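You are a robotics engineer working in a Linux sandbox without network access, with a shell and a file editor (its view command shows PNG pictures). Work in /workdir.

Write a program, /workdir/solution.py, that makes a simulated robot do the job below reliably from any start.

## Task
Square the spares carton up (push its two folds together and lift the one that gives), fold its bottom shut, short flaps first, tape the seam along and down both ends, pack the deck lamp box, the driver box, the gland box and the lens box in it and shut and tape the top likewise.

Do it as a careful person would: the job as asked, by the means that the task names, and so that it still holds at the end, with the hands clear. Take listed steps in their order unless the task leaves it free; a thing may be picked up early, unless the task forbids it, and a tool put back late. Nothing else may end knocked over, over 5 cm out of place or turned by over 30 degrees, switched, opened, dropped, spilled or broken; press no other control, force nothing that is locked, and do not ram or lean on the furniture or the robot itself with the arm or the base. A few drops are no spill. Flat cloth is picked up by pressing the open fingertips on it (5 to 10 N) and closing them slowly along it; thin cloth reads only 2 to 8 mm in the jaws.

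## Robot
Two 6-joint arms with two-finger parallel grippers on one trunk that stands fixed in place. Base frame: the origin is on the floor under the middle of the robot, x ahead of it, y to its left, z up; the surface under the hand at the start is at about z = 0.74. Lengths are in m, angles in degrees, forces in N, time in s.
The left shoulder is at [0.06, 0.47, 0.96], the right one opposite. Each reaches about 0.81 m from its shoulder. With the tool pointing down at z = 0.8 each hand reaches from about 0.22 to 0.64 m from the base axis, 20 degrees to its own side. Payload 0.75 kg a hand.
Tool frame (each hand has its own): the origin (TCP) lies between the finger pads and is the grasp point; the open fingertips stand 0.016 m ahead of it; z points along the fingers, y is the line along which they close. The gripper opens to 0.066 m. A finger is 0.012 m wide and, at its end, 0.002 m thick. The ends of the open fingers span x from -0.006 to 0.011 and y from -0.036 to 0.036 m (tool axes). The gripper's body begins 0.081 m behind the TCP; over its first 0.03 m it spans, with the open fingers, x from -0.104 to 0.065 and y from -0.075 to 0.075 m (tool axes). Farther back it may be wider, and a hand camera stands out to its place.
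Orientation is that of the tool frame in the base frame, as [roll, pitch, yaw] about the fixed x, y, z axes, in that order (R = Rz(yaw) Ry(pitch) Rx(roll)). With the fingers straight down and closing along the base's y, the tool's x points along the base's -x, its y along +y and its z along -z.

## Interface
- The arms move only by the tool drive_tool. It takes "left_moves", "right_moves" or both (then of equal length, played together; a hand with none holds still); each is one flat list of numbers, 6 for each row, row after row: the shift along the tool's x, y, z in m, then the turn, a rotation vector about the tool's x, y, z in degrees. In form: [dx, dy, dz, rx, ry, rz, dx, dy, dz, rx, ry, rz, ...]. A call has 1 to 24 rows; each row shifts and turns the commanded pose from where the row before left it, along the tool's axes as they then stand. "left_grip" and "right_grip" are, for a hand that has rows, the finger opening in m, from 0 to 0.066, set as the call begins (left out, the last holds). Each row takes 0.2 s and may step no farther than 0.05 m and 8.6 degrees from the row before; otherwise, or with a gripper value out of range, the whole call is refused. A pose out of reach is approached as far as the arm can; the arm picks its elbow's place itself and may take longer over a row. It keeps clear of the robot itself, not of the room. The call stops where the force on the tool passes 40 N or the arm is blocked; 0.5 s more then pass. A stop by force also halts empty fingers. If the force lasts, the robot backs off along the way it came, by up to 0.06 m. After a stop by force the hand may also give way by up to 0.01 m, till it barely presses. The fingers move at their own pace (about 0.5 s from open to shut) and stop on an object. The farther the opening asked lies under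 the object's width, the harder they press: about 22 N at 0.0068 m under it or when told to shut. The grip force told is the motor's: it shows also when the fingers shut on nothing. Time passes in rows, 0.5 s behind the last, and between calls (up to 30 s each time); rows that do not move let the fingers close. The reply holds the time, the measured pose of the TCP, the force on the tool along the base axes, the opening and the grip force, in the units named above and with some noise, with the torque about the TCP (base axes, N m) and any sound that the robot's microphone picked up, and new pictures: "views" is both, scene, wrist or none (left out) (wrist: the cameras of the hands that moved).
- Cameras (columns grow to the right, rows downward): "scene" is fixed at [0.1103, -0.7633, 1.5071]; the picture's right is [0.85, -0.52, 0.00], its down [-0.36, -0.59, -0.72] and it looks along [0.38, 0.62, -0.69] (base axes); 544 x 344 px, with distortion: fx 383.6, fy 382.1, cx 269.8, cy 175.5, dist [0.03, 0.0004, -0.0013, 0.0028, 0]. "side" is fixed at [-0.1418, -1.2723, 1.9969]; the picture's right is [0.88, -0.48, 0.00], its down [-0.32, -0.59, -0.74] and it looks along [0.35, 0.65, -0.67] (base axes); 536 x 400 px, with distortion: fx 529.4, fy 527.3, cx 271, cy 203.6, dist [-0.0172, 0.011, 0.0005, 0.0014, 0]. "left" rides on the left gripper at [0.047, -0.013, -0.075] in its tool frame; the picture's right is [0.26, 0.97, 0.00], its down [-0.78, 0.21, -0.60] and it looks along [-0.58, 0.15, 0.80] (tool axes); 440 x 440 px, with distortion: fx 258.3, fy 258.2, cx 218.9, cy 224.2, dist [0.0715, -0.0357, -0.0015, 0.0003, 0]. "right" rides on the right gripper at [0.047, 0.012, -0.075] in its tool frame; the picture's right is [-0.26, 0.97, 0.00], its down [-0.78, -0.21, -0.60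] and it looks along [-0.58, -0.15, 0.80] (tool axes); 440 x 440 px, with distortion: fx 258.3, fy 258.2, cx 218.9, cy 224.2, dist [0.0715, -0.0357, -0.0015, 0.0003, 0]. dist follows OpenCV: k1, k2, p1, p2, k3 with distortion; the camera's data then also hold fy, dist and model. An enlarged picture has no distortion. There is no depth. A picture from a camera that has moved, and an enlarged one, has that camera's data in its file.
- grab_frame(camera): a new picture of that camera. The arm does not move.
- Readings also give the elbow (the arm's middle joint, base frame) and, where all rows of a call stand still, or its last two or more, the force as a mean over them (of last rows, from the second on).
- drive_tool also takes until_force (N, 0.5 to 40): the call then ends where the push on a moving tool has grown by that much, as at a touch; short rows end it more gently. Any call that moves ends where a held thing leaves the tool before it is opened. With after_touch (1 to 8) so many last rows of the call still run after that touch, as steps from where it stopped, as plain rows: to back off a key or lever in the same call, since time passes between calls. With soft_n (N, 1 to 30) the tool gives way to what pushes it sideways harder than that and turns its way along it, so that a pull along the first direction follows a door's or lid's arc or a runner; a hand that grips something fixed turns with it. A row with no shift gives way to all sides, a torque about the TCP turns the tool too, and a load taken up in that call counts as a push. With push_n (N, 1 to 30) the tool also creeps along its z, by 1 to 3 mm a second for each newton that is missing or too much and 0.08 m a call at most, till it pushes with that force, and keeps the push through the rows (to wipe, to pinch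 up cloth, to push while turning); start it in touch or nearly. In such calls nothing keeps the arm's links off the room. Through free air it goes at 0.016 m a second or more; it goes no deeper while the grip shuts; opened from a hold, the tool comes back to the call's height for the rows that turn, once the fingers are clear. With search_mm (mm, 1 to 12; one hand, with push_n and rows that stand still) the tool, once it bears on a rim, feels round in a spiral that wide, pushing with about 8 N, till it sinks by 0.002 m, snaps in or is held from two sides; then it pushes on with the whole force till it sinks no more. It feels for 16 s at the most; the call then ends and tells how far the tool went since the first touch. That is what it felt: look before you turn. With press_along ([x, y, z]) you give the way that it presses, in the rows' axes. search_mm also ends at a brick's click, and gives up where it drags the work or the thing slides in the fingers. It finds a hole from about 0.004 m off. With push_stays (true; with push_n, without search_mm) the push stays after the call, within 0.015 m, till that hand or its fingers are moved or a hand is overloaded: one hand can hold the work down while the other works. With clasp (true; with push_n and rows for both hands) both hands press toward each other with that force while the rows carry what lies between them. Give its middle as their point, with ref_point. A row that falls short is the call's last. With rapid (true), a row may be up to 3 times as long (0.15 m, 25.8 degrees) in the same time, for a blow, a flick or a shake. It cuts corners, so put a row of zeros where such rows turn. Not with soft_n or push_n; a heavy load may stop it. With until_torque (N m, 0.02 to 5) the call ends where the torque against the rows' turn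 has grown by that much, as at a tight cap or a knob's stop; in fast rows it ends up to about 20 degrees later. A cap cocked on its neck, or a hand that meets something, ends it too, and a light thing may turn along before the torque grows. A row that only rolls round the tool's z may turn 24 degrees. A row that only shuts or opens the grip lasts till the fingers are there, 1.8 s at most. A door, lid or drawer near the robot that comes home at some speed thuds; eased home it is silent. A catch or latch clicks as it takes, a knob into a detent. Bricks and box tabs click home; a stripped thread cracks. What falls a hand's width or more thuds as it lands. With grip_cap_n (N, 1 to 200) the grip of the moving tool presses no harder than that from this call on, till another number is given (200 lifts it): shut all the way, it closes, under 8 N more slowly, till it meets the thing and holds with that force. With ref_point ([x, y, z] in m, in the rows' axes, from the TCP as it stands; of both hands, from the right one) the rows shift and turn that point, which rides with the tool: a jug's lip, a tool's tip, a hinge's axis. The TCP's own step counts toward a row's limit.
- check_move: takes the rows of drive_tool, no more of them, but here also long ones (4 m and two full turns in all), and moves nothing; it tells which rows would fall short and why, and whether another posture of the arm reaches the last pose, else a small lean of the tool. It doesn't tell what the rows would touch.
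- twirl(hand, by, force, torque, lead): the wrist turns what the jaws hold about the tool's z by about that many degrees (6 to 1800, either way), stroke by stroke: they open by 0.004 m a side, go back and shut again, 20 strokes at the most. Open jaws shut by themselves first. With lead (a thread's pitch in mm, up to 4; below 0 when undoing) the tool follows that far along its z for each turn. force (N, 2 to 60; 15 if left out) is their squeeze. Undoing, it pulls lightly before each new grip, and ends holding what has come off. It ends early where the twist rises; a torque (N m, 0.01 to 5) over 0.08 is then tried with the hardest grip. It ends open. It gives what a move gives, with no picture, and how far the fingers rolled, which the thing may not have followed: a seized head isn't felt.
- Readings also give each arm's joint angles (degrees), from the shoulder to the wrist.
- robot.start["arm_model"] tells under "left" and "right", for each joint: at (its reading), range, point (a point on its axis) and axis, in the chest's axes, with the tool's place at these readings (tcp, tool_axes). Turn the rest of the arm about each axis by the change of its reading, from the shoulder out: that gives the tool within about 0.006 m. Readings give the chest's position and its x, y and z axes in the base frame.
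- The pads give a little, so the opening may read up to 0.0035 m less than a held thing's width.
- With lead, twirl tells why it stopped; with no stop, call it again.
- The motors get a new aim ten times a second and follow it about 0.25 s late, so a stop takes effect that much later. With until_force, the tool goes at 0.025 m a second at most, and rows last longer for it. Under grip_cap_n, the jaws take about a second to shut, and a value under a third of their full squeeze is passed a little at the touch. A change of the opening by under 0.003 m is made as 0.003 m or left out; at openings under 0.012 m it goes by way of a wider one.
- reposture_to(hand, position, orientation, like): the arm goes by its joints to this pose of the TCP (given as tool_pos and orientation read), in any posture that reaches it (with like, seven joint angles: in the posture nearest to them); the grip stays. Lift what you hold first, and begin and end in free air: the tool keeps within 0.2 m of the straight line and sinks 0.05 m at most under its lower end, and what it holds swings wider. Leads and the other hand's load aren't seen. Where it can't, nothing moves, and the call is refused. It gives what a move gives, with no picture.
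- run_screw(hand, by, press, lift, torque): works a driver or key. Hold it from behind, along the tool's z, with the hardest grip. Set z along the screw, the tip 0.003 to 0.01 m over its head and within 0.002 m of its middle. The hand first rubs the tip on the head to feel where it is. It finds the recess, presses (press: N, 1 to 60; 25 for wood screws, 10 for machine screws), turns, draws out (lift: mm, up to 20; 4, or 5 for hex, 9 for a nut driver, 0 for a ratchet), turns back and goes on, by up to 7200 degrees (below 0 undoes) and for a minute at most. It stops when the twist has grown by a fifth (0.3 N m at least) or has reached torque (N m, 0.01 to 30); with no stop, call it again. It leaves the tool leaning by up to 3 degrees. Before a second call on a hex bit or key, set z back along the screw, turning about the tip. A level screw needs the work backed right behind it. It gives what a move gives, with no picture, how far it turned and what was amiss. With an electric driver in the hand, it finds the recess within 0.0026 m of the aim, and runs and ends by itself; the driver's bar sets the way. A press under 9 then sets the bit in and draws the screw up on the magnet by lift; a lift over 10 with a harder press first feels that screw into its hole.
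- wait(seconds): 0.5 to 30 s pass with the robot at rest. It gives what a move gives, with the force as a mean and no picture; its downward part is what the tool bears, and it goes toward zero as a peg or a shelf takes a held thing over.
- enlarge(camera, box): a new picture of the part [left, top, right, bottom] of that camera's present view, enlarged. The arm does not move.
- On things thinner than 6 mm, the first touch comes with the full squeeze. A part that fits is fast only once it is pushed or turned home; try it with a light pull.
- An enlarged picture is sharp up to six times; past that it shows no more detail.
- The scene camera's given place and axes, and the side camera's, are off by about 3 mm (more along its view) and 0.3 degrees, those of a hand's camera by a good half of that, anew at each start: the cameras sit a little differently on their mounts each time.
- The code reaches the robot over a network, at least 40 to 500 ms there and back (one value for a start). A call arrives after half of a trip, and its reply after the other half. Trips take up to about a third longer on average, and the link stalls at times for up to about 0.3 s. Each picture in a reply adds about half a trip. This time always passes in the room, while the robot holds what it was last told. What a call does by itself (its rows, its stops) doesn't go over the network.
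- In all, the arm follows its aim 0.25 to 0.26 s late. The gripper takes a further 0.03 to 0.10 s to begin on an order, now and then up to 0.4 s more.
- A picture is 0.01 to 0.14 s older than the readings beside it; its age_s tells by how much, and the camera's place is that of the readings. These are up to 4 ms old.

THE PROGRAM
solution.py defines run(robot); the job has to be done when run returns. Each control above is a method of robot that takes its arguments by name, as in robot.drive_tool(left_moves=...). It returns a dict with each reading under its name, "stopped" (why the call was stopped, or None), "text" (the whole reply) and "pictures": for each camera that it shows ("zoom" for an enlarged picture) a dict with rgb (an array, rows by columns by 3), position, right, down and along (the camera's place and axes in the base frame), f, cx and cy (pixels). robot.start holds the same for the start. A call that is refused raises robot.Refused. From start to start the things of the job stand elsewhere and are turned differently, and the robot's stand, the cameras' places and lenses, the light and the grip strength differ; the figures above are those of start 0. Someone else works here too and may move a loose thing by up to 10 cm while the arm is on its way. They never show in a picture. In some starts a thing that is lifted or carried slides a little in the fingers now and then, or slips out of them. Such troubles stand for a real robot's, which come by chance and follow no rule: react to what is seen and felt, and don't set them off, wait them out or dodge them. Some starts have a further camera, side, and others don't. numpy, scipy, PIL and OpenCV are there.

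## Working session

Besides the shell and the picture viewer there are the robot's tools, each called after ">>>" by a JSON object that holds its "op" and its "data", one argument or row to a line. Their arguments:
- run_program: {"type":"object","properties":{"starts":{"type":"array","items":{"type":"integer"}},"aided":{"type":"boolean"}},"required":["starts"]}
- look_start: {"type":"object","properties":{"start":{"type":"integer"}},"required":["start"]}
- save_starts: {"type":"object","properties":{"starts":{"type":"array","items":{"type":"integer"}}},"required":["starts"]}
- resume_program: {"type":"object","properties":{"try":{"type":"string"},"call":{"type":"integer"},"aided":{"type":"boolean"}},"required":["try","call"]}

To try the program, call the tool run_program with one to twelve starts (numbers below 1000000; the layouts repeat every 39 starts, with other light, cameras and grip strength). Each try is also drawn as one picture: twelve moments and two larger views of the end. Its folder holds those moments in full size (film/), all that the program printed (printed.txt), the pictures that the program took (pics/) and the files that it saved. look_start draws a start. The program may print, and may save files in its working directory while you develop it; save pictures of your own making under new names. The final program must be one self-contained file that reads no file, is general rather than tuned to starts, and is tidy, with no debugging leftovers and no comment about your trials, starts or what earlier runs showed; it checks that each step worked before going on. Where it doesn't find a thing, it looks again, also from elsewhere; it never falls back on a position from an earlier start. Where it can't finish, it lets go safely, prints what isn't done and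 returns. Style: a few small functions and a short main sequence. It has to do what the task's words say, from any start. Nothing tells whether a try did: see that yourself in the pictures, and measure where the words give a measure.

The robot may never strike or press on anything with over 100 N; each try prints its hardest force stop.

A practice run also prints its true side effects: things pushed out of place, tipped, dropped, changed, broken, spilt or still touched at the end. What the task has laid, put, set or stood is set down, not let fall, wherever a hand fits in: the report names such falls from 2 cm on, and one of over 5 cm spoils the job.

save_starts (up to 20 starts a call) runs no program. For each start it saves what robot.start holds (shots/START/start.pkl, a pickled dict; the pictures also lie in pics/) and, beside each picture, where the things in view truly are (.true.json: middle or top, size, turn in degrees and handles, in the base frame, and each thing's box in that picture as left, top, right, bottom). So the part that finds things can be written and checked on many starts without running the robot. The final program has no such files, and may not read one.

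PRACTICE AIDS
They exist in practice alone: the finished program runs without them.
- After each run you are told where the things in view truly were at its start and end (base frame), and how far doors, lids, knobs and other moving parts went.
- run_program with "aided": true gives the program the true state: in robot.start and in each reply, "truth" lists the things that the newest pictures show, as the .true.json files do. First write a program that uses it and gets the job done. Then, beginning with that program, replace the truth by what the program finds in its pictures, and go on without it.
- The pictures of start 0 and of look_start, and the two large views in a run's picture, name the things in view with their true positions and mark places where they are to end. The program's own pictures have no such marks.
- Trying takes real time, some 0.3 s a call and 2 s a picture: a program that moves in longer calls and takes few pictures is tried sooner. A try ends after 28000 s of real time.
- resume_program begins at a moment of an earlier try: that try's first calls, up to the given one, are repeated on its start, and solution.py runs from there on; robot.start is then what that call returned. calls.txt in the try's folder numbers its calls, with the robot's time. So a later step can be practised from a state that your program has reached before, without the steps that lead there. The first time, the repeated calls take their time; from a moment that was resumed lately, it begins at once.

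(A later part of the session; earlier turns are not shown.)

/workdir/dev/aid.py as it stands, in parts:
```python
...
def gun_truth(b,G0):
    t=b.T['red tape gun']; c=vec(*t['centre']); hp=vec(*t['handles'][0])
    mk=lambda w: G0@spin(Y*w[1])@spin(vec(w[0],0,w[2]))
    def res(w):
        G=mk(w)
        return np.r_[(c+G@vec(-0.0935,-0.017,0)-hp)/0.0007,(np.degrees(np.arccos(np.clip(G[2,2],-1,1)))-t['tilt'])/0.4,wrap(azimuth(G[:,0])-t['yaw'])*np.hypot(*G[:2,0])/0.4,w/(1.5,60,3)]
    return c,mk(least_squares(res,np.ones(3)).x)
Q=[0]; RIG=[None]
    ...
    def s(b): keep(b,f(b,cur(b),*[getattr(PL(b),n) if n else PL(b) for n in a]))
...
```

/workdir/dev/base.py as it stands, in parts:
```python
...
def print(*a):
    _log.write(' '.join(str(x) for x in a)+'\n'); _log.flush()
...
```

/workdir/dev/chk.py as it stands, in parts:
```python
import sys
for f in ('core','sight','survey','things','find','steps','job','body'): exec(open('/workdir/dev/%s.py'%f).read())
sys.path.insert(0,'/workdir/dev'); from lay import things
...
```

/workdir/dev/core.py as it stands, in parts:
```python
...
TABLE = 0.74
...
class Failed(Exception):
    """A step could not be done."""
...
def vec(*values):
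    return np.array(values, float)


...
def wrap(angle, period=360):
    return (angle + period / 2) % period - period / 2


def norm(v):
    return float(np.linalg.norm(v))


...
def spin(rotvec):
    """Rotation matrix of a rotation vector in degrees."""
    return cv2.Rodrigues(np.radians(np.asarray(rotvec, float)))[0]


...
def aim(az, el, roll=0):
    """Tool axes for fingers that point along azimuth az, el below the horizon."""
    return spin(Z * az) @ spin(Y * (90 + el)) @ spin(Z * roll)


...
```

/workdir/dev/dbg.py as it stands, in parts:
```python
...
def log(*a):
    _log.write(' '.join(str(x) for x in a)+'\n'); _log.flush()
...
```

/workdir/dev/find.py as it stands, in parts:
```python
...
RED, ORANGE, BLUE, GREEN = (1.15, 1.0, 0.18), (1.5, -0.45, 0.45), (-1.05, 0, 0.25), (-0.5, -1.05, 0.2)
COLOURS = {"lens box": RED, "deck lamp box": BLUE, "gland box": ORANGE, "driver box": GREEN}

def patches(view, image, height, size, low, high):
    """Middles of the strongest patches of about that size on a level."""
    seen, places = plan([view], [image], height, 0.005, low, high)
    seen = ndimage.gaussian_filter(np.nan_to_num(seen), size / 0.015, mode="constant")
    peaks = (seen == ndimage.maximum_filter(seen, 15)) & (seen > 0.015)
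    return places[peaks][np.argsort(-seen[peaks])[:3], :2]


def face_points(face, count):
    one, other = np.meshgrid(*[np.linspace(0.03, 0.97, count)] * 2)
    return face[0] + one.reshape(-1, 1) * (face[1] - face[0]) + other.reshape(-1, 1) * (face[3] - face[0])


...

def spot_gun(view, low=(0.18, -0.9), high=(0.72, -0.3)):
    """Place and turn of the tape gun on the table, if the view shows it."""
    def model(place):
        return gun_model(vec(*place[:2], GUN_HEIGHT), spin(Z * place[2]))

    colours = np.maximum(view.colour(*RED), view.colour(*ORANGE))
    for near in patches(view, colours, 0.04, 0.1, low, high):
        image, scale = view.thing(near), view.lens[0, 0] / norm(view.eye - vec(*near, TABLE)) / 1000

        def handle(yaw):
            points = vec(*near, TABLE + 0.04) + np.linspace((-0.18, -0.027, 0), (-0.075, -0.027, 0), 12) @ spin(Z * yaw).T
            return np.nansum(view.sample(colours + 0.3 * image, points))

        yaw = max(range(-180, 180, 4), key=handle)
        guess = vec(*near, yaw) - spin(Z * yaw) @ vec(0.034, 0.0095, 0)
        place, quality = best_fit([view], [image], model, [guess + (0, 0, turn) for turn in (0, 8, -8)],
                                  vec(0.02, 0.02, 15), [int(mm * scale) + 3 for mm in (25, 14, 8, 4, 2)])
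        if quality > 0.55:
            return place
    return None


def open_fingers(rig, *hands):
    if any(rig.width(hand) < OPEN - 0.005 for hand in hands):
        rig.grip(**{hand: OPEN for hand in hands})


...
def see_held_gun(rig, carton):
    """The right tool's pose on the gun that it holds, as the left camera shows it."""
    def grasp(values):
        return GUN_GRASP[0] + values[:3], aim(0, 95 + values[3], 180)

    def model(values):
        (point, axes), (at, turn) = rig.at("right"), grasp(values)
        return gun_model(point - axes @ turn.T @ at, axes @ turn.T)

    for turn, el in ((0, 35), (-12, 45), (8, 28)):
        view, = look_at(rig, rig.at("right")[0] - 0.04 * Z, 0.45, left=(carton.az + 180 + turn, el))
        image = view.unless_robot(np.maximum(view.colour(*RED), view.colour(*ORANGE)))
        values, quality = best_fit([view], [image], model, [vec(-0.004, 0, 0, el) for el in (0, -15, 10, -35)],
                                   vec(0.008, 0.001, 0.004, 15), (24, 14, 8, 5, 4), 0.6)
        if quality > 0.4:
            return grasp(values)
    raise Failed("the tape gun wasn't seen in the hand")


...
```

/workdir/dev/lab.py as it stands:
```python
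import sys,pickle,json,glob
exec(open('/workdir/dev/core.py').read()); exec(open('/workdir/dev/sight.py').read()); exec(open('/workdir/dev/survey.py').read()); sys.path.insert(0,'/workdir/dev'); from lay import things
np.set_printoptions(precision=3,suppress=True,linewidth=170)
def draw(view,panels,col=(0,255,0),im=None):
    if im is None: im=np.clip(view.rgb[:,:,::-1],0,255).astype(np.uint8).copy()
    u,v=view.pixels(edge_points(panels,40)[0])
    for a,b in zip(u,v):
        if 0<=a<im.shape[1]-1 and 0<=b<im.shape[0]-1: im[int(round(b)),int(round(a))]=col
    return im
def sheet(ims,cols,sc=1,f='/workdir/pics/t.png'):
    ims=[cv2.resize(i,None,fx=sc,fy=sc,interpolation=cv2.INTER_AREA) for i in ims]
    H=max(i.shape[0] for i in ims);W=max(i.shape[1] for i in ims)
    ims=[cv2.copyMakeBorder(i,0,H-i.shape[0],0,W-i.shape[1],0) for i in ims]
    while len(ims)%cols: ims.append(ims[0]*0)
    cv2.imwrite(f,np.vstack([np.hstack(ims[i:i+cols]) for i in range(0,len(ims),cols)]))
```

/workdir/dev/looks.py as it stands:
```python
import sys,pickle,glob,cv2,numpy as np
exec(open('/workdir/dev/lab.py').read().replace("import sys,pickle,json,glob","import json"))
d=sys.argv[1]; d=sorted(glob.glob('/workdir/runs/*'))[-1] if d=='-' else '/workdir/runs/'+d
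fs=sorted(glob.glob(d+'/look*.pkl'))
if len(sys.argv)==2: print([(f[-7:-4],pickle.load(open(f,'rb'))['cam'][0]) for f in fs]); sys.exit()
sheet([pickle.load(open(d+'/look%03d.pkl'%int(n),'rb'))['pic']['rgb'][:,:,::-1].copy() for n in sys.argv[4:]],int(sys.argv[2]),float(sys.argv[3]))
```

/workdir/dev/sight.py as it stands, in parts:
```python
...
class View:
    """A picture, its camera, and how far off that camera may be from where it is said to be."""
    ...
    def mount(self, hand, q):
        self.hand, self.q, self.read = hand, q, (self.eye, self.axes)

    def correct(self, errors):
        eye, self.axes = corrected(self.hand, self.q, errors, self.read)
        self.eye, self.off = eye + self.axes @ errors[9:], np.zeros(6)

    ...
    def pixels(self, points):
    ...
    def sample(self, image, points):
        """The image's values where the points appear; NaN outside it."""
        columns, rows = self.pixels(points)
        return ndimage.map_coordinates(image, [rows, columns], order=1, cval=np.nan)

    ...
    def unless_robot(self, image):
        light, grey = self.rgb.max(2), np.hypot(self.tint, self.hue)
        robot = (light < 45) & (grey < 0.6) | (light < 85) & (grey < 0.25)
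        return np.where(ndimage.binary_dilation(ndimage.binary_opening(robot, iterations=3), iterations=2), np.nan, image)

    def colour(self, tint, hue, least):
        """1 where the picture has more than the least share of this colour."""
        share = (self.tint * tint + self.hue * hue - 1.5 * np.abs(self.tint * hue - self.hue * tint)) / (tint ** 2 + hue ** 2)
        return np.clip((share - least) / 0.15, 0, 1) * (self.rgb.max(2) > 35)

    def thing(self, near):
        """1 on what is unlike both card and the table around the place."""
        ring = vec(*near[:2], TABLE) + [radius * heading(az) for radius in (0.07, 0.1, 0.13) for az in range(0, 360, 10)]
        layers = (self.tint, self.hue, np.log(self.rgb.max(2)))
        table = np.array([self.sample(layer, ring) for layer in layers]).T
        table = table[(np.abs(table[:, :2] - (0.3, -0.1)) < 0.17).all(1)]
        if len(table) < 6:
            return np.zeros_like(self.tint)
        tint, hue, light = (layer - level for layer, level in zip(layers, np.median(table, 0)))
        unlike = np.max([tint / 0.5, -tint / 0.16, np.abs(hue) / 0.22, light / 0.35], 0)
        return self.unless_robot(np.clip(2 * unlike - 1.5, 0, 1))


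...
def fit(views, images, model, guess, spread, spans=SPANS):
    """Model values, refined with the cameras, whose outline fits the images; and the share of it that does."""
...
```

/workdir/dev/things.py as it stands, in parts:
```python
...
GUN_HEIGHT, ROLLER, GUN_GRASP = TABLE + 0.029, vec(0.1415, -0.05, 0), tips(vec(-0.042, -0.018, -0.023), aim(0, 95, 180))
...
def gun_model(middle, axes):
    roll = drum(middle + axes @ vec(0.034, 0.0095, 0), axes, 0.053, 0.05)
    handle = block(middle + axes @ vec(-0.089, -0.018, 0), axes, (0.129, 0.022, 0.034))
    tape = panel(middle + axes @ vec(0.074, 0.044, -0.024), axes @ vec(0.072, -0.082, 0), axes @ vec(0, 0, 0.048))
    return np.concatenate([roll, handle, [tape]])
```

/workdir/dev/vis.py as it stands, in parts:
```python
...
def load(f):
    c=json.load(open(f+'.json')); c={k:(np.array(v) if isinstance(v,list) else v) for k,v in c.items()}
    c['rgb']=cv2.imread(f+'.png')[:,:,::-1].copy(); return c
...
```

```bash
cd /workdir; python3 dev/looks.py 074_start26 3 1 198 252 319; cp pics/t.png pics/a.png;  python3 dev/looks.py 074_start0 3 1 184 189 365; python3 -c "
import cv2,numpy as np
cv2.imwrite('/workdir/pics/t.png',np.vstack([cv2.imread('/workdir/pics/a.png'),cv2.imread('/workdir/pics/t.png')]))"
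```

```text
(no output)
```

View /workdir/pics/t.png

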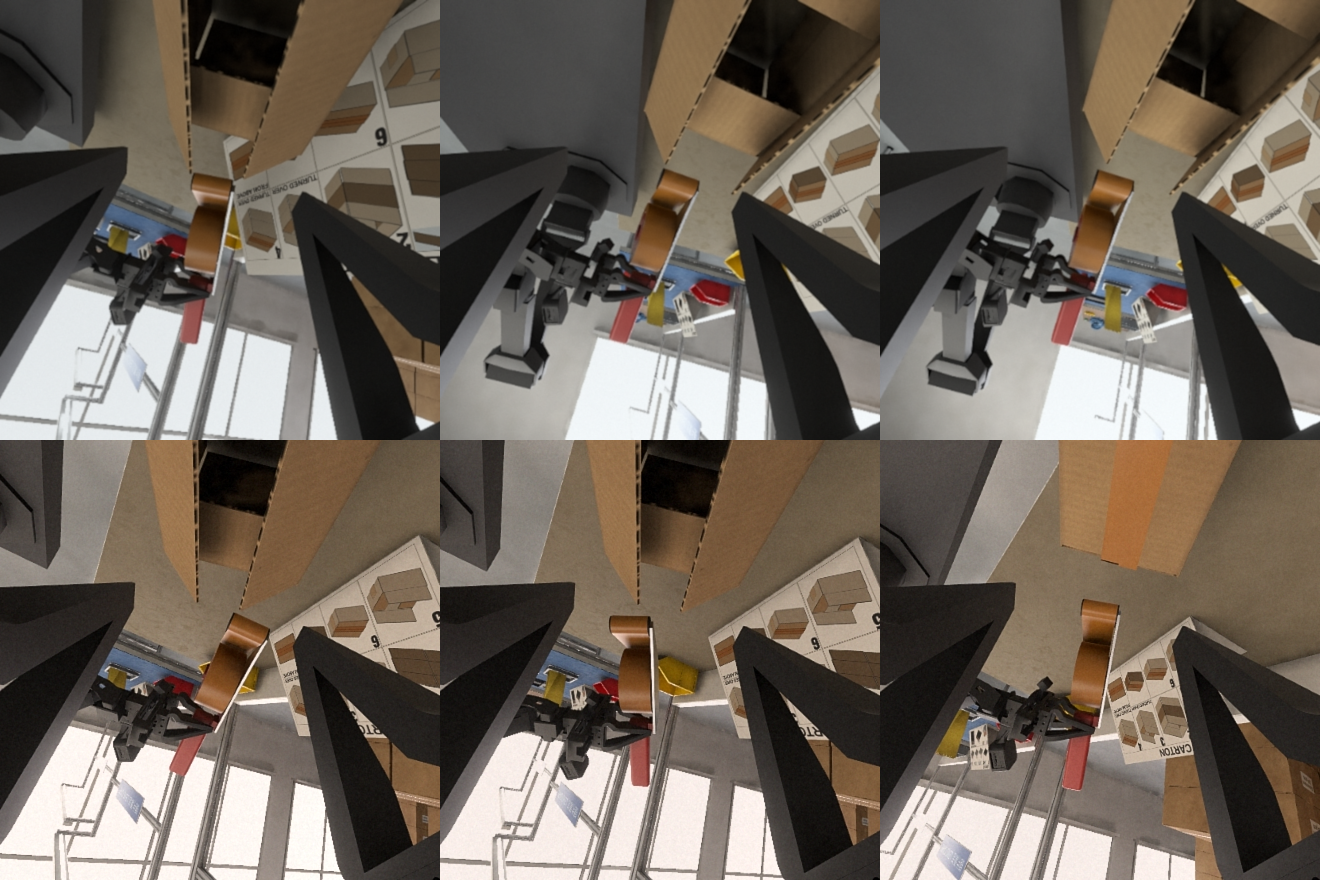

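```bash
cd /workdir/dev; cat lab.py vis.py; ls /tmp/*.py | tr '\n' ' '; ls ../runs | tail -30 | tr '\n' ' '; nproc
```

```text
import sys,pickle,json,glob
exec(open('/workdir/dev/core.py').read()); exec(open('/workdir/dev/sight.py').read()); exec(open('/workdir/dev/survey.py').read()); sys.path.insert(0,'/workdir/dev'); from lay import things
np.set_printoptions(precision=3,suppress=True,linewidth=170)
def draw(view,panels,col=(0,255,0),im=None):
    if im is None: im=np.clip(view.rgb[:,:,::-1],0,255).astype(np.uint8).copy()
    u,v=view.pixels(edge_points(panels,40)[0])
    for a,b in zip(u,v):
        if 0<=a<im.shape[1]-1 and 0<=b<im.shape[0]-1: im[int(round(b)),int(round(a))]=col
    return im
def sheet(ims,cols,sc=1,f='/workdir/pics/t.png'):
    ims=[cv2.resize(i,None,fx=sc,fy=sc,interpolation=cv2.INTER_AREA) for i in ims]
    H=max(i.shape[0] for i in ims);W=max(i.shape[1] for i in ims)
    ims=[cv2.copyMakeBorder(i,0,H-i.shape[0],0,W-i.shape[1],0) for i in ims]
    while len(ims)%cols: ims.append(ims[0]*0)
    cv2.imwrite(f,np.vstack([np.hstack(ims[i:i+cols]) for i in range(0,len(ims),cols)]))
import numpy as np, cv2, json
from scipy.spatial.transform import Rotation as Ro
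def load(f):
    c=json.load(open(f+'.json')); c={k:(np.array(v) if isinstance(v,list) else v) for k,v in c.items()}
    c['rgb']=cv2.imread(f+'.png')[:,:,::-1].copy(); return c
def project(c,P):
    d=np.asarray(P,float)-c['position']; z=d@c['along']; x=d@c['right']/z; y=d@c['down']/z
    if 'dist' in c:
        k1,k2,p1,p2,k3=c['dist']; r2=x*x+y*y; g=1+k1*r2+k2*r2*r2+k3*r2**3
        x,y=x*g+2*p1*x*y+p2*(r2+2*x*x), y*g+p1*(r2+2*y*y)+2*p2*x*y
    return np.stack([c['cx']+c['f']*x,c['cy']+c.get('fy',c['f'])*y],-1)
def plan(c,o,ex,ey,xr,yr,res=0.0005,grid=0.02):
    X,Y=np.meshgrid(np.arange(xr[0],xr[1],res),np.arange(yr[1],yr[0],-res))
    P=np.array(o)+X[...,None]*np.array(ex)+Y[...,None]*np.array(ey)
    uv=project(c,P).astype(np.float32)
    im=cv2.remap(c['rgb'],uv[...,0],uv[...,1],cv2.INTER_CUBIC)[:,:,::-1].copy()
    if grid:
        for x in np.arange(np.ceil(xr[0]/grid)*grid,xr[1],grid):
            for y in np.arange(np.ceil(yr[0]/grid)*grid,yr[1],grid):
                p=(int(round((x-xr[0])/res)),int(round((yr[1]-y)/res)))
                cv2.circle(im,p,3 if abs(x)<1e-6 or abs(y)<1e-6 else 1,(0,255,0),-1)
    return im
/tmp/a.py /tmp/b.py /tmp/c.py /tmp/c1.py /tmp/c10.py /tmp/c2.py /tmp/c3.py /tmp/c4.py /tmp/c5.py /tmp/c6.py /tmp/c7.py /tmp/c8.py /tmp/c9.py /tmp/col.py /tmp/e.py /tmp/e1.py /tmp/e2.py /tmp/e3.py /tmp/h.py /tmp/l.py /tmp/p.py /tmp/r.py /tmp/t.py /tmp/v1.py /tmp/v2.py /tmp/v3.py /tmp/v4.py /tmp/v5.py 057_start0 057_start24 057_start35 058_start24 059_start24 060_start24 061_start24 062_start24 063_start35 064_start24 065_start24 066_start24 067_start24 068_start24 069_start24 070_start24 071_start24 072_start24 073_start0 073_start13 073_start26 073_start35 073_start5 073_start7 074_start0 074_start13 074_start17 074_start26 074_start38 074_start7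 2
```

```bash
cd /workdir/dev; cat >> lab.py <<'E'
for _f in ('things','find'): exec(open('/workdir/dev/%s.py'%_f).read())
def look(run,n):
    d=pickle.load(open('/workdir/runs/%s/look%03d.pkl'%(run,n),'rb')); v=View(d['pic'])
    if d['q'] is not None: v.mount(d['cam'],d['q']); v.correct(d['errors'])
    return v,d
def mm(v): return str(np.round(np.array(v)*1e3).astype(int).tolist()).replace(' ','')
def logged(pat,runs='0[7-9]*'):
    import re
    for f in sorted(glob.glob('/workdir/runs/%s/log.txt'%runs)):
        for l in open(f):
            m=re.search(pat+r'#(\d+)',l)
            if m: yield f.split('/')[-2],int(m.group(1)),l.strip()
E
cat > /tmp/g1.py <<'E'
exec(open('/workdir/dev/lab.py').read())
ims=[]
for run,n,l in logged('held','07[3-9]*'):
    v,d=look(run,n); point,axes=d['hands']['right']
    grasp=lambda values:(GUN_GRASP[0] + values[:3], aim(0, 95 + values[3], 180))
    def model(values):
        at,turn=grasp(values); return gun_model(point - axes @ turn.T @ at, axes @ turn.T)
    image = v.unless_robot(np.maximum(v.colour(*RED), v.colour(*ORANGE)))
    o=[]
    for el in (0,-15,10,-35):
        w=copy.copy(v); val,q=fit([w],[image],model,vec(-0.004,0,0,el),vec(0.008,0.001,0.004,15),(24,14,8,5,4)); o.append((q,val,w))
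    print(run,n,l[l.find('true'):],[ '%s %.0f q%.2f'%(mm(val[:3]+GUN_GRASP[0]),95+val[3],q) for q,val,w in o])
    q,val,w=max(o,key=lambda o:o[0]); c=np.array(w.pixels(point)).astype(int)
    im=draw(w,model(val)); m=np.repeat((np.nan_to_num(image,nan=0.4)*255).astype(np.uint8)[...,None],3,2); m=draw(w,model(val),(0,0,255),m)
    sl=(slice(140,370),slice(140,300)); ims+=[im[sl],m[sl]]
sheet(ims[:16],8,1.2)
E
python3 /tmp/g1.py
```

```text
074_start0 184 true [-43,-10,-7] el84 [-9,4,-4] w22.0 ['[-68,-18,-7] 83 q0.54', '[-41,-18,-6] 83 q0.57', '[-68,-18,-7] 83 q0.55', '[-68,-18,-7] 83 q0.51']
074_start0 189 true [-41,-10,-7] el97 [8,-27,-23] w22.0 ['[-40,-18,-9] 101 q0.26', '[-72,-18,-9] 102 q0.46', '[-72,-18,-9] 102 q0.45', '[-43,-18,5] 77 q0.18']
074_start0 260 true [-44,-10,-8] el87 [-7,5,-7] w22.0 ['[-45,-18,-6] 86 q0.66', '[-45,-18,-6] 86 q0.66', '[-45,-18,-6] 86 q0.66', '[-45,-18,-6] 86 q0.66']
074_start0 312 true [-50,-10,-7] el104 [-8,-1,-6] w21.8 ['[-49,-18,-6] 104 q0.66', '[-49,-18,-6] 104 q0.67', '[-49,-18,-6] 104 q0.66', '[-49,-18,-6] 104 q0.67']
074_start0 365 true [-49,-10,-8] el99 [-7,-1,-5] w21.8 ['[-49,-18,-7] 100 q0.71', '[-49,-18,-7] 100 q0.70', '[-49,-18,-7] 100 q0.71', '[-49,-18,-7] 100 q0.70']
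074_start26 198 true [-43,-16,-9] el100 [-3,1,-3] w21.9 ['[-43,-18,-9] 99 q0.60', '[-73,-18,-9] 99 q0.66', '[-73,-18,-9] 99 q0.66', '[-48,-18,1] 78 q0.11']
074_start26 252 true [-41,-19,-10] el97 [20,14,-28] w21.9 ['[-74,-18,-7] 94 q0.40', '[-74,-18,-7] 94 q0.41', '[-74,-18,-7] 94 q0.41', '[-44,-18,-8] 94 q0.40']
074_start26 286 true [-40,-19,-10] el97 [1,9,-4] w21.9 ['[-74,-18,-8] 94 q0.42', '[-74,-18,-8] 94 q0.40', '[-74,-18,-8] 94 q0.42', '[-44,-18,-8] 94 q0.43']
074_start26 319 true [-40,-19,-10] el99 [22,11,-26] w21.9 ['[-73,-18,-7] 96 q0.47', '[-73,-18,-7] 96 q0.47', '[-73,-18,-7] 96 q0.47', '[-43,-18,-7] 97 q0.37']
```

View /workdir/pics/t.png

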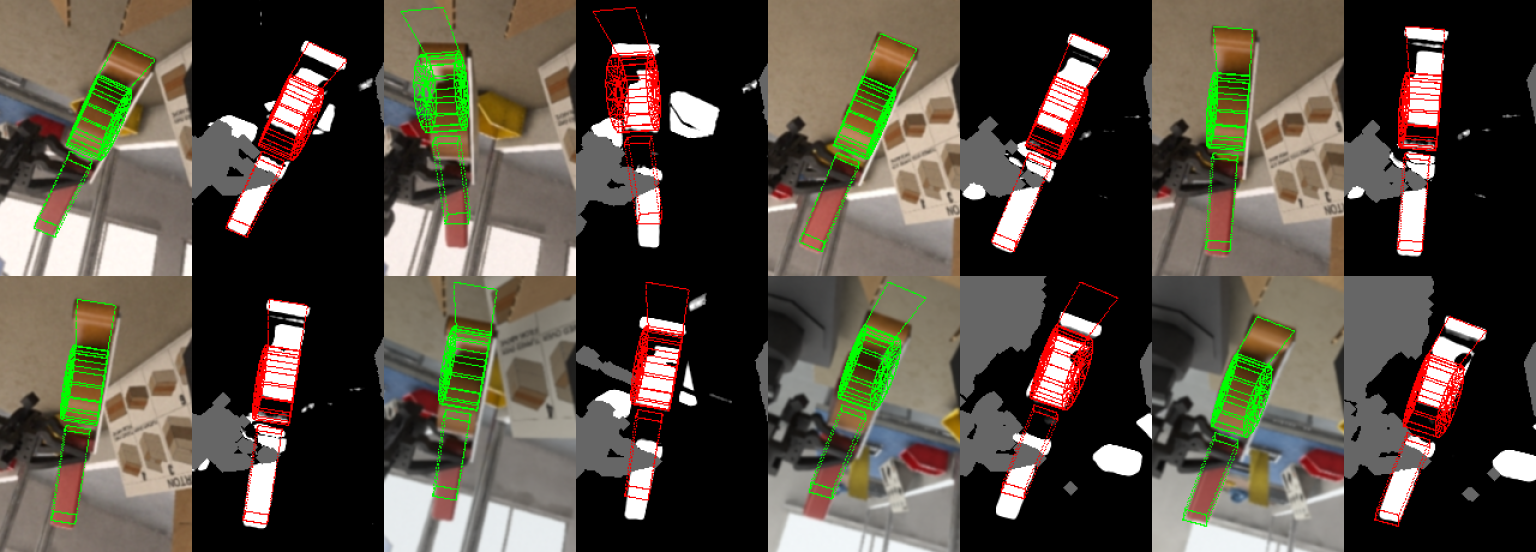

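```bash
cd /workdir/dev; cat > /tmp/g1.py <<'E'
exec(open('/workdir/dev/lab.py').read())
import time
ims=[]
for run,n,l in logged('held','07[3-9]*'):
    v,d=look(run,n); point,axes=d['hands']['right']
    grasp=lambda values:(GUN_GRASP[0] + values[:3], aim(0, 95 + values[3], 180))
    def model(values):
        at,turn=grasp(values); return gun_model(point - axes @ turn.T @ at, axes @ turn.T)
    image = v.unless_robot(ndimage.grey_closing(np.maximum(v.colour(*RED), v.colour(1.5,-0.45,float(sys.argv[1]))),int(sys.argv[2])))
    o=[]; t=time.time()
    for el in (4,-4,12,-12,-22,-35):
        w=copy.copy(v); val,q=fit([w],[image],model,vec(-0.003,0,0.002,el),vec(0.004,0.001,0.003,15),(11,8,5,4)); o.append((q,val,w))
    print(run,n,l[l.find('true'):][:24],[ '%s %.0f q%.2f'%(mm(val[[0,2]]+GUN_GRASP[0][[0,2]]),95+val[3],q) for q,val,w in o],'%.1f'%(time.time()-t))
    q,val,w=max(o,key=lambda o:o[0]); c=np.array(w.pixels(point)).astype(int)
    im=draw(w,model(val)); m=np.repeat((np.nan_to_num(image,nan=0.4)*255).astype(np.uint8)[...,None],3,2); m=draw(w,model(val),(0,0,255),m)
    sl=(slice(140,370),slice(140,300)); ims+=[im[sl],m[sl]]
sheet(ims[:16],8,1.2)
E
python3 /tmp/g1.py 0.45 21; echo; python3 /tmp/g1.py 0.4 15
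```

```text
074_start0 184 true [-43,-10,-7] el84 [ ['[-42,-5] 83 q0.37', '[-42,-5] 83 q0.37', '[-42,-6] 83 q0.33', '[-42,-5] 83 q0.37', '[-42,-5] 83 q0.38', '[-42,-3] 77 q0.24'] 2.8
074_start0 189 true [-41,-10,-7] el97 [ ['[-41,-5] 96 q0.34', '[-41,-5] 96 q0.33', '[-41,-5] 96 q0.35', '[-41,-5] 96 q0.33', '[-41,0] 81 q0.04', '[-40,-4] 62 q0.14'] 3.0
074_start0 260 true [-44,-10,-8] el87 [ ['[-44,-5] 86 q0.65', '[-44,-5] 86 q0.66', '[-44,-8] 92 q0.23', '[-44,-5] 86 q0.66', '[-44,-5] 86 q0.66', '[-44,-5] 86 q0.66'] 2.2
074_start0 312 true [-50,-10,-7] el104  ['[-45,-5] 104 q0.73', '[-45,-5] 104 q0.73', '[-45,-5] 104 q0.71', '[-45,-5] 104 q0.73', '[-45,-5] 104 q0.71', '[-44,-4] 100 q0.14'] 2.6
074_start0 365 true [-49,-10,-8] el99 [ ['[-45,-5] 99 q0.65', '[-45,-5] 99 q0.65', '[-44,-5] 99 q0.65', '[-45,-5] 99 q0.65', '[-45,-5] 99 q0.66', '[-45,-5] 98 q0.28'] 3.0
074_start26 198 true [-43,-16,-9] el100  ['[-44,-6] 96 q0.23', '[-44,-6] 96 q0.22', '[-43,-6] 98 q0.18', '[-43,-5] 94 q0.28', '[-44,-6] 96 q0.25', '[-43,-5] 94 q0.28'] 3.5
074_start26 252 true [-41,-19,-10] el97  ['[-44,-6] 95 q0.45', '[-44,-6] 95 q0.45', '[-44,-6] 95 q0.45', '[-44,-6] 95 q0.45', '[-44,-6] 95 q0.45', '[-44,-6] 94 q0.45'] 2.7
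074_start26 286 true [-40,-19,-10] el97  ['[-44,-6] 95 q0.49', '[-44,-6] 95 q0.50', '[-44,-6] 95 q0.49', '[-44,-6] 95 q0.50', '[-44,-6] 95 q0.50', '[-44,-6] 95 q0.50'] 3.0
074_start26 319 true [-40,-19,-10] el99  ['[-43,-6] 97 q0.43', '[-43,-6] 97 q0.43', '[-43,-6] 97 q0.43', '[-43,-6] 97 q0.43', '[-43,-6] 97 q0.43', '[-43,-6] 97 q0.45'] 2.4

074_start0 184 true [-43,-10,-7] el84 [ ['[-42,-5] 83 q0.38', '[-42,-5] 83 q0.38', '[-43,-6] 83 q0.31', '[-42,-5] 83 q0.38', '[-42,-5] 83 q0.39', '[-42,-3] 77 q0.21'] 2.9
074_start0 189 true [-41,-10,-7] el97 [ ['[-41,-6] 96 q0.34', '[-41,-6] 96 q0.35', '[-41,-6] 96 q0.35', '[-41,-6] 96 q0.34', '[-43,0] 79 q0.05', '[-40,-5] 61 q0.15'] 2.6
074_start0 260 true [-44,-10,-8] el87 [ ['[-44,-5] 86 q0.68', '[-44,-5] 86 q0.68', '[-44,-5] 86 q0.68', '[-44,-5] 86 q0.68', '[-44,-5] 86 q0.68', '[-44,-5] 86 q0.68'] 2.2
074_start0 312 true [-50,-10,-7] el104  ['[-45,-5] 104 q0.75', '[-45,-5] 104 q0.75', '[-45,-5] 104 q0.75', '[-45,-5] 104 q0.75', '[-45,-4] 101 q0.19', '[-44,-4] 78 q0.03'] 2.6
074_start0 365 true [-49,-10,-8] el99 [ ['[-44,-5] 99 q0.70', '[-44,-5] 99 q0.71', '[-44,-5] 99 q0.71', '[-44,-5] 99 q0.71', '[-45,-5] 99 q0.72', '[-44,-4] 89 q0.03'] 3.0
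074_start26 198 true [-43,-16,-9] el100  ['[-44,-6] 95 q0.29', '[-43,-7] 97 q0.19', '[-43,-6] 98 q0.18', '[-43,-5] 94 q0.29', '[-43,-5] 94 q0.29', '[-43,-5] 94 q0.29'] 3.2
074_start26 252 true [-41,-19,-10] el97  ['[-44,-6] 95 q0.44', '[-44,-6] 95 q0.44', '[-44,-6] 95 q0.45', '[-44,-6] 95 q0.44', '[-44,-6] 95 q0.44', '[-44,-6] 95 q0.44'] 2.5
074_start26 286 true [-40,-19,-10] el97  ['[-44,-6] 95 q0.50', '[-44,-6] 95 q0.49', '[-44,-6] 95 q0.50', '[-44,-6] 95 q0.50', '[-44,-6] 95 q0.50', '[-44,-6] 95 q0.50'] 2.6
074_start26 319 true [-40,-19,-10] el99  ['[-43,-6] 97 q0.45', '[-43,-6] 97 q0.45', '[-43,-6] 97 q0.45', '[-43,-6] 97 q0.45', '[-43,-6] 97 q0.46', '[-43,-6] 97 q0.47'] 2.4
```

```bash
cd /workdir/dev; cat > /tmp/g2.py <<'E'
exec(open('/workdir/dev/lab.py').read())
ims=[]
for run,n in (('074_start0',189),('074_start26',198),('074_start26',252)):
    v,d=look(run,n); sl=(slice(140,370),slice(140,300))
    f=lambda a,lo,hi: cv2.applyColorMap((np.clip((a-lo)/(hi-lo),0,1)*255).astype(np.uint8),cv2.COLORMAP_TURBO)[sl]
    ims+=[d['pic']['rgb'][:,:,::-1][sl].copy(),f(v.tint,0,1.6),f(v.hue,-0.8,0.8)]
    c=211 if n!=189 else 193
    for r in range(178,262,8): print(r,np.round([v.tint[r,c],v.hue[r,c]],2),end=' ')
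    print()
sheet(ims,9,1.1)
E
python3 /tmp/g2.py
```

```text
178 [ 1.6  -0.51] 186 [ 1.11 -0.2 ] 194 [0.46 0.04] 202 [ 1.21 -0.25] 210 [ 2.14 -0.62] 218 [ 1.9  -0.53] 226 [ 1.49 -0.35] 234 [ 1.35 -0.33] 242 [ 1.29 -0.29] 250 [ 0.94 -0.09] 258 [0.67 0.01] 
178 [ 1.49 -0.54] 186 [ 1.09 -0.26] 194 [0.41 0.03] 202 [ 1.13 -0.26] 210 [ 2.32 -0.88] 218 [ 1.95 -0.73] 226 [ 1.44 -0.45] 234 [ 1.23 -0.35] 242 [ 1.2  -0.33] 250 [ 1.04 -0.23] 258 [ 0.64 -0.06] 
178 [ 0.23 -0.1 ] 186 [ 0.23 -0.09] 194 [ 0.3  -0.09] 202 [0.44 0.01] 210 [ 2.2 -1. ] 218 [ 1.64 -0.59] 226 [ 1.29 -0.4 ] 234 [ 1.21 -0.34] 242 [ 1.13 -0.28] 250 [ 0.85 -0.12] 258 [ 0.87 -0.15] 
```

View /workdir/pics/t.png

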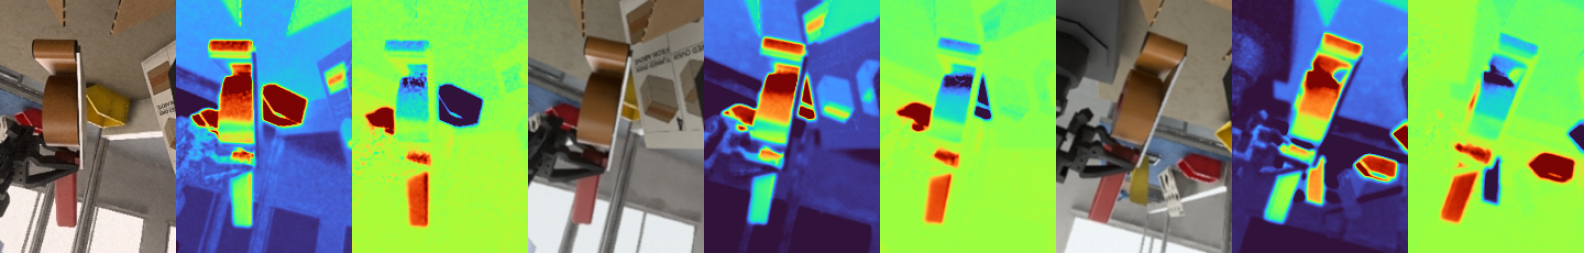

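```bash
cd /workdir/dev; sed -i 's/image = v.unless_robot(ndimage.grey_closing(\(.*\),int(sys.argv\[2\])))/image = v.unless_robot(\1)/; s/vec(0.004,0.001,0.003,15)/vec(0.005,0.001,0.005,15)/; s/(4,-4,12,-12,-22,-35)/(3,-8,13,-20,-33)/; s/vec(-0.003,0,0.002,el)/vec(-0.003,0,0,el)/' /tmp/g1.py; python3 /tmp/g1.py 0.45; echo; python3 /tmp/g1.py 0.35
```

```text
074_start0 184 true [-43,-10,-7] el84 [ ['[-41,-6] 83 q0.57', '[-41,-6] 83 q0.57', '[-42,-7] 84 q0.15', '[-41,-6] 83 q0.57', '[-42,-6] 83 q0.33'] 2.2
074_start0 189 true [-41,-10,-7] el97 [ ['[-41,-10] 101 q0.26', '[-42,-10] 101 q0.28', '[-42,-10] 102 q0.32', '[-43,8] 78 q0.17', '[-39,-1] 65 q0.16'] 2.6
074_start0 260 true [-44,-10,-8] el87 [ ['[-44,-6] 86 q0.66', '[-44,-6] 86 q0.66', '[-44,-6] 86 q0.66', '[-44,-6] 86 q0.66', '[-44,-6] 86 q0.66'] 2.0
074_start0 312 true [-50,-10,-7] el104  ['[-48,-6] 104 q0.66', '[-48,-6] 104 q0.67', '[-48,-6] 104 q0.66', '[-48,-5] 103 q0.21', '[-44,-8] 55 q0.11'] 2.1
074_start0 365 true [-49,-10,-8] el99 [ ['[-47,-7] 100 q0.71', '[-47,-7] 100 q0.71', '[-47,-7] 100 q0.71', '[-47,-7] 100 q0.47', '[-44,-7] 62 q0.09'] 1.9
074_start26 198 true [-43,-16,-9] el100  ['[-43,-9] 99 q0.60', '[-43,-9] 99 q0.60', '[-43,-9] 99 q0.60', '[-43,3] 78 q0.09', '[-40,-5] 71 q0.11'] 2.5
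074_start26 252 true [-41,-19,-10] el97  ['[-44,-8] 95 q0.40', '[-44,-8] 94 q0.40', '[-44,-8] 95 q0.40', '[-44,-8] 95 q0.42', '[-44,-6] 93 q0.24'] 2.6
074_start26 286 true [-40,-19,-10] el97  ['[-43,-8] 94 q0.44', '[-43,-8] 94 q0.43', '[-43,-8] 94 q0.43', '[-43,-8] 94 q0.45', '[-44,-6] 93 q0.24'] 2.4
074_start26 319 true [-40,-19,-10] el99  ['[-43,-7] 97 q0.37', '[-43,-7] 97 q0.37', '[-43,-7] 97 q0.37', '[-43,-7] 97 q0.37', '[-43,-7] 97 q0.37'] 2.1

074_start0 184 true [-43,-10,-7] el84 [ ['[-42,-6] 83 q0.52', '[-42,-6] 83 q0.54', '[-42,-6] 84 q0.55', '[-42,-6] 83 q0.52', '[-42,-2] 76 q0.22'] 2.1
074_start0 189 true [-41,-10,-7] el97 [ ['[-43,-10] 101 q0.38', '[-43,-10] 101 q0.40', '[-43,-11] 102 q0.44', '[-45,7] 77 q0.23', '[-41,-6] 60 q0.16'] 2.5
074_start0 260 true [-44,-10,-8] el87 [ ['[-45,-6] 86 q0.73', '[-45,-6] 86 q0.72', '[-45,-6] 86 q0.73', '[-45,-6] 86 q0.73', '[-45,-6] 86 q0.74'] 2.0
074_start0 312 true [-50,-10,-7] el104  ['[-48,-6] 104 q0.73', '[-48,-6] 104 q0.73', '[-48,-6] 104 q0.73', '[-49,-5] 101 q0.26', '[-45,-8] 64 q0.12'] 1.9
074_start0 365 true [-49,-10,-8] el99 [ ['[-47,-7] 99 q0.75', '[-47,-7] 99 q0.75', '[-47,-7] 99 q0.75', '[-47,-7] 99 q0.68', '[-44,-7] 62 q0.11'] 2.0
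074_start26 198 true [-43,-16,-9] el100  ['[-43,-9] 99 q0.61', '[-43,-9] 99 q0.62', '[-43,-9] 99 q0.61', '[-43,3] 79 q0.11', '[-40,-5] 71 q0.10'] 2.3
074_start26 252 true [-41,-19,-10] el97  ['[-45,-8] 95 q0.40', '[-45,-8] 95 q0.39', '[-45,-8] 95 q0.39', '[-45,-8] 95 q0.41', '[-50,-5] 92 q0.30'] 2.6
074_start26 286 true [-40,-19,-10] el97  ['[-44,-7] 95 q0.45', '[-44,-7] 94 q0.45', '[-44,-7] 94 q0.43', '[-44,-7] 94 q0.41', '[-44,-5] 90 q0.12'] 2.4
074_start26 319 true [-40,-19,-10] el99  ['[-43,-7] 97 q0.40', '[-43,-7] 97 q0.40', '[-43,-7] 98 q0.40', '[-43,-7] 97 q0.40', '[-44,-5] 94 q0.16'] 2.2
```

```bash
cd /workdir/dev; cat > /tmp/g3.py <<'E'
exec(open('/workdir/dev/lab.py').read())
ims=[]; Q=[0]; _bf=best_fit; I=[None]
def best_fit(*a,**k):
    r=_bf(*a,**k); Q[0]=r; I[0]=a[1][0]; return r
for run,n,l in logged('gun','07[3-9]*'):
    v,d=look(run,n); t=d['T']['red tape gun']; near=vec(*t['centre'][:2])
    p=spot_gun(v,near-0.15,near+0.15); p,q=Q[0]
    print(run,n,'hover' in l,mm(p[:2]-near),'%.1f q%.2f'%(wrap(p[2]-t['yaw']),q))
    if 'hover' in l:
        M=gun_model(vec(*p[:2], GUN_HEIGHT), spin(Z * p[2]))
        ims+=[draw(v,M),draw(v,M,(0,0,255),np.repeat((np.nan_to_num(I[0],nan=0.4)*255).astype(np.uint8)[...,None],3,2))]
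sheet(ims[:4]+ims[8:12],4,0.85)
E
python3 /tmp/g3.py
```

```text
074_start0 170 False [4,-5] -1.0 q0.89
074_start0 172 True [-5,-5] -0.6 q0.58
074_start0 247 False [4,-4] -0.4 q0.87
074_start0 249 True [-26,-10] 1.8 q0.36
074_start0 298 False [4,-4] -1.1 q0.87
074_start0 300 True [-24,-10] 0.8 q0.37
074_start0 352 False [4,-5] -1.1 q0.88
074_start0 354 True [-31,-11] 2.4 q0.33
074_start26 186 False [7,0] -0.5 q0.84
074_start26 188 True [2,2] -0.3 q0.71
074_start26 239 False [8,1] -0.6 q0.87
074_start26 241 True [2,2] -0.5 q0.72
074_start26 273 False [7,1] 0.0 q0.86
074_start26 275 True [2,2] 0.1 q0.73
074_start26 307 False [7,1] -0.5 q0.87
074_start26 309 True [2,2] -0.4 q0.70
```

View /workdir/pics/t.png

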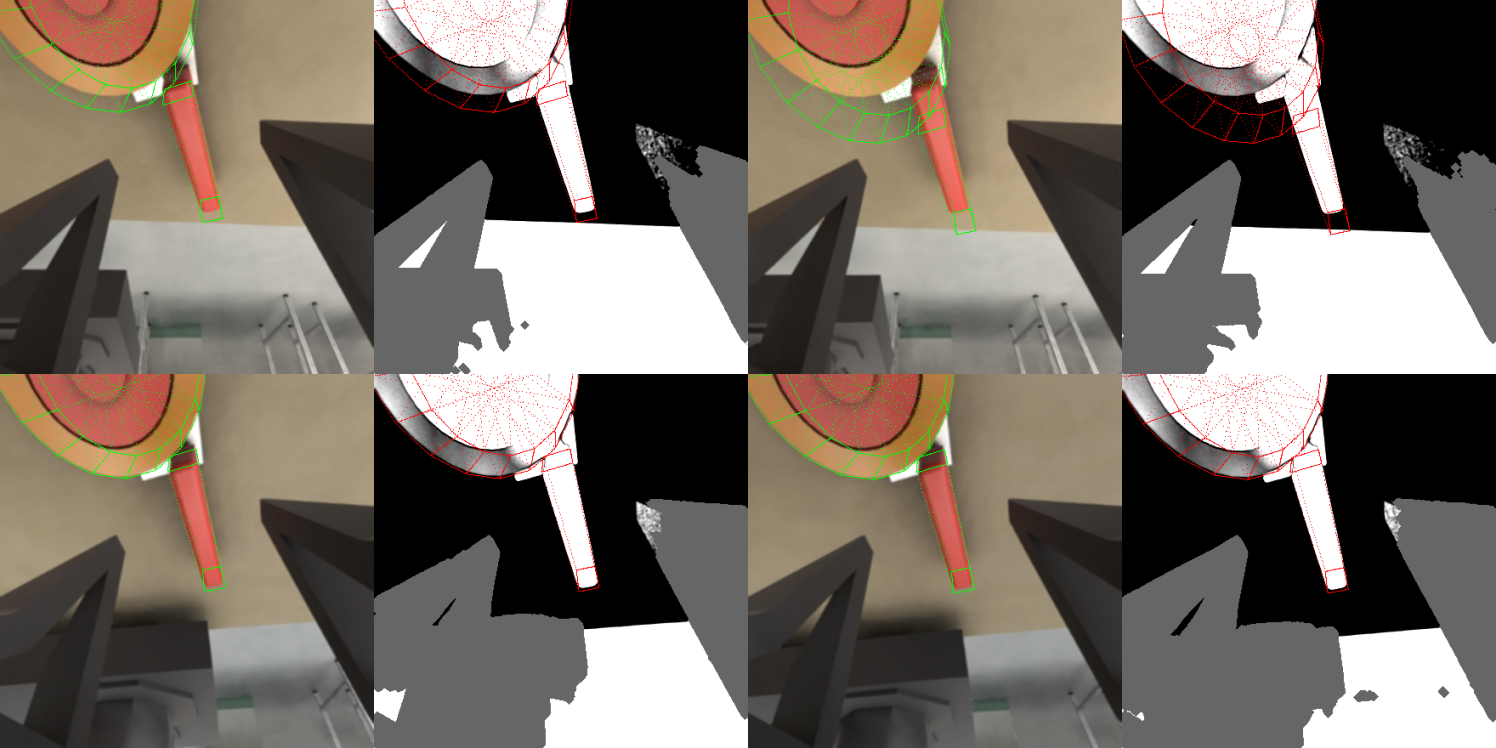

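```bash
cd /workdir/dev; cp find.py find_074.py; cp steps.py steps_074.py; cp core.py core_074.py; cp job.py job_074.py; python3 - <<'E'
import re
s=open('sight.py').read()
s=s.replace('''    def thing(self, near):
        """1 on what is unlike both card and the table around the place."""''','''    def thing(self, near, browner=0.5):
        """1 on what is unlike the table around the place, unless it is just somewhat browner, as card is."""''').replace("tint / 0.5,","tint / browner,")
open('sight.py','w').write(s)
s=open('find.py').read()
a=s.index('def spot_gun'); b=s.index('def open_fingers')
s=s[:a]+'''def spot_gun(view, last=None):
    """Place and turn of the tape gun on the table, if the view shows it."""
    def model(place):
        return gun_model(vec(*place[:2], GUN_HEIGHT), spin(Z * place[2]))

    colours = np.maximum(view.colour(*RED), view.colour(*ORANGE))
    for near in patches(view, colours, 0.04, 0.1, *surroundings(last, (0.18, -0.9), (0.72, -0.3))):
        image, scale = view.thing(near, 0.3), view.lens[0, 0] / norm(view.eye - vec(*near, TABLE)) / 1000

        def handle(yaw):
            points = vec(*near, TABLE + 0.04) + np.linspace((-0.18, -0.027, 0), (-0.075, -0.027, 0), 12) @ spin(Z * yaw).T
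            return np.nansum(view.sample(colours + 0.3 * image, points))

        yaw = max(range(-180, 180, 4), key=handle)
        guess = vec(*near, yaw) - spin(Z * yaw) @ vec(0.034, 0.0095, 0)
        guesses = [guess + (0, 0, turn) for turn in (0, 8, -8)]
        place, quality = best_fit([view], [image], model, guesses if last is None else [last, *guesses],
                                  vec(0.02, 0.02, 15), [int(mm * scale) + 3 for mm in (25, 14, 8, 4, 2)], 0.7)
        if quality > 0.5:
            return place
    return None


'''+s[b:]
s=s.replace('''def face_points(''','''def surroundings(last, low, high):
    """Where to search: around the place where a thing was last seen, if there is one."""
    return (low, high) if last is None else (last[:2] - 0.15, last[:2] + 0.15)


def face_points(''')
a=s.index("        image = view.unless_robot(np.maximum(view.colour(*RED), view.colour(*ORANGE)))"); b=s.index('    raise Failed("the tape gun wasn\'t seen in the hand")')
s=s[:a]+'''        image = view.unless_robot(np.maximum(view.colour(*RED), view.colour(*TAPE)))
        values, quality = best_fit([view], [image], model, [vec(-0.003, 0, 0, el) for el in (3, -8, 13, -20, -33)],
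                                   vec(0.005, 0.001, 0.005, 15), (11, 8, 5, 4), 0.55)
        if quality > 0.33 and abs(values[0]) < 0.018:
            return grasp(values)
'''+s[b:]
s=s.replace('''COLOURS = {''','''TAPE = (1.5, -0.45, 0.35)
COLOURS = {''')
open('find.py','w').write(s)
E
sed -i 's/p=spot_gun(v,near-0.15,near+0.15); p,q=Q\[0\]/p=spot_gun(v,last if "hover" in l else None); p,q=Q[0]; last=p/' /tmp/g3.py; python3 /tmp/g3.py
```

```text
074_start0 170 False [-1,-4] -1.0 q0.88
074_start0 172 True [5,-4] -0.9 q0.77
074_start0 247 False [0,-3] -0.4 q0.90
074_start0 249 True [5,-4] -0.2 q0.76
074_start0 298 False [0,-3] -1.1 q0.90
074_start0 300 True [5,-4] -1.0 q0.77
074_start0 352 False [-1,-4] -1.1 q0.90
074_start0 354 True [5,-4] -0.9 q0.77
074_start26 186 False [3,0] -0.6 q0.89
074_start26 188 True [3,1] -0.4 q0.77
074_start26 239 False [3,1] -0.7 q0.89
074_start26 241 True [3,2] -0.6 q0.79
074_start26 273 False [3,1] -0.1 q0.90
074_start26 275 True [3,2] 0.0 q0.78
074_start26 307 False [3,1] -0.6 q0.89
074_start26 309 True [3,1] -0.5 q0.77
```

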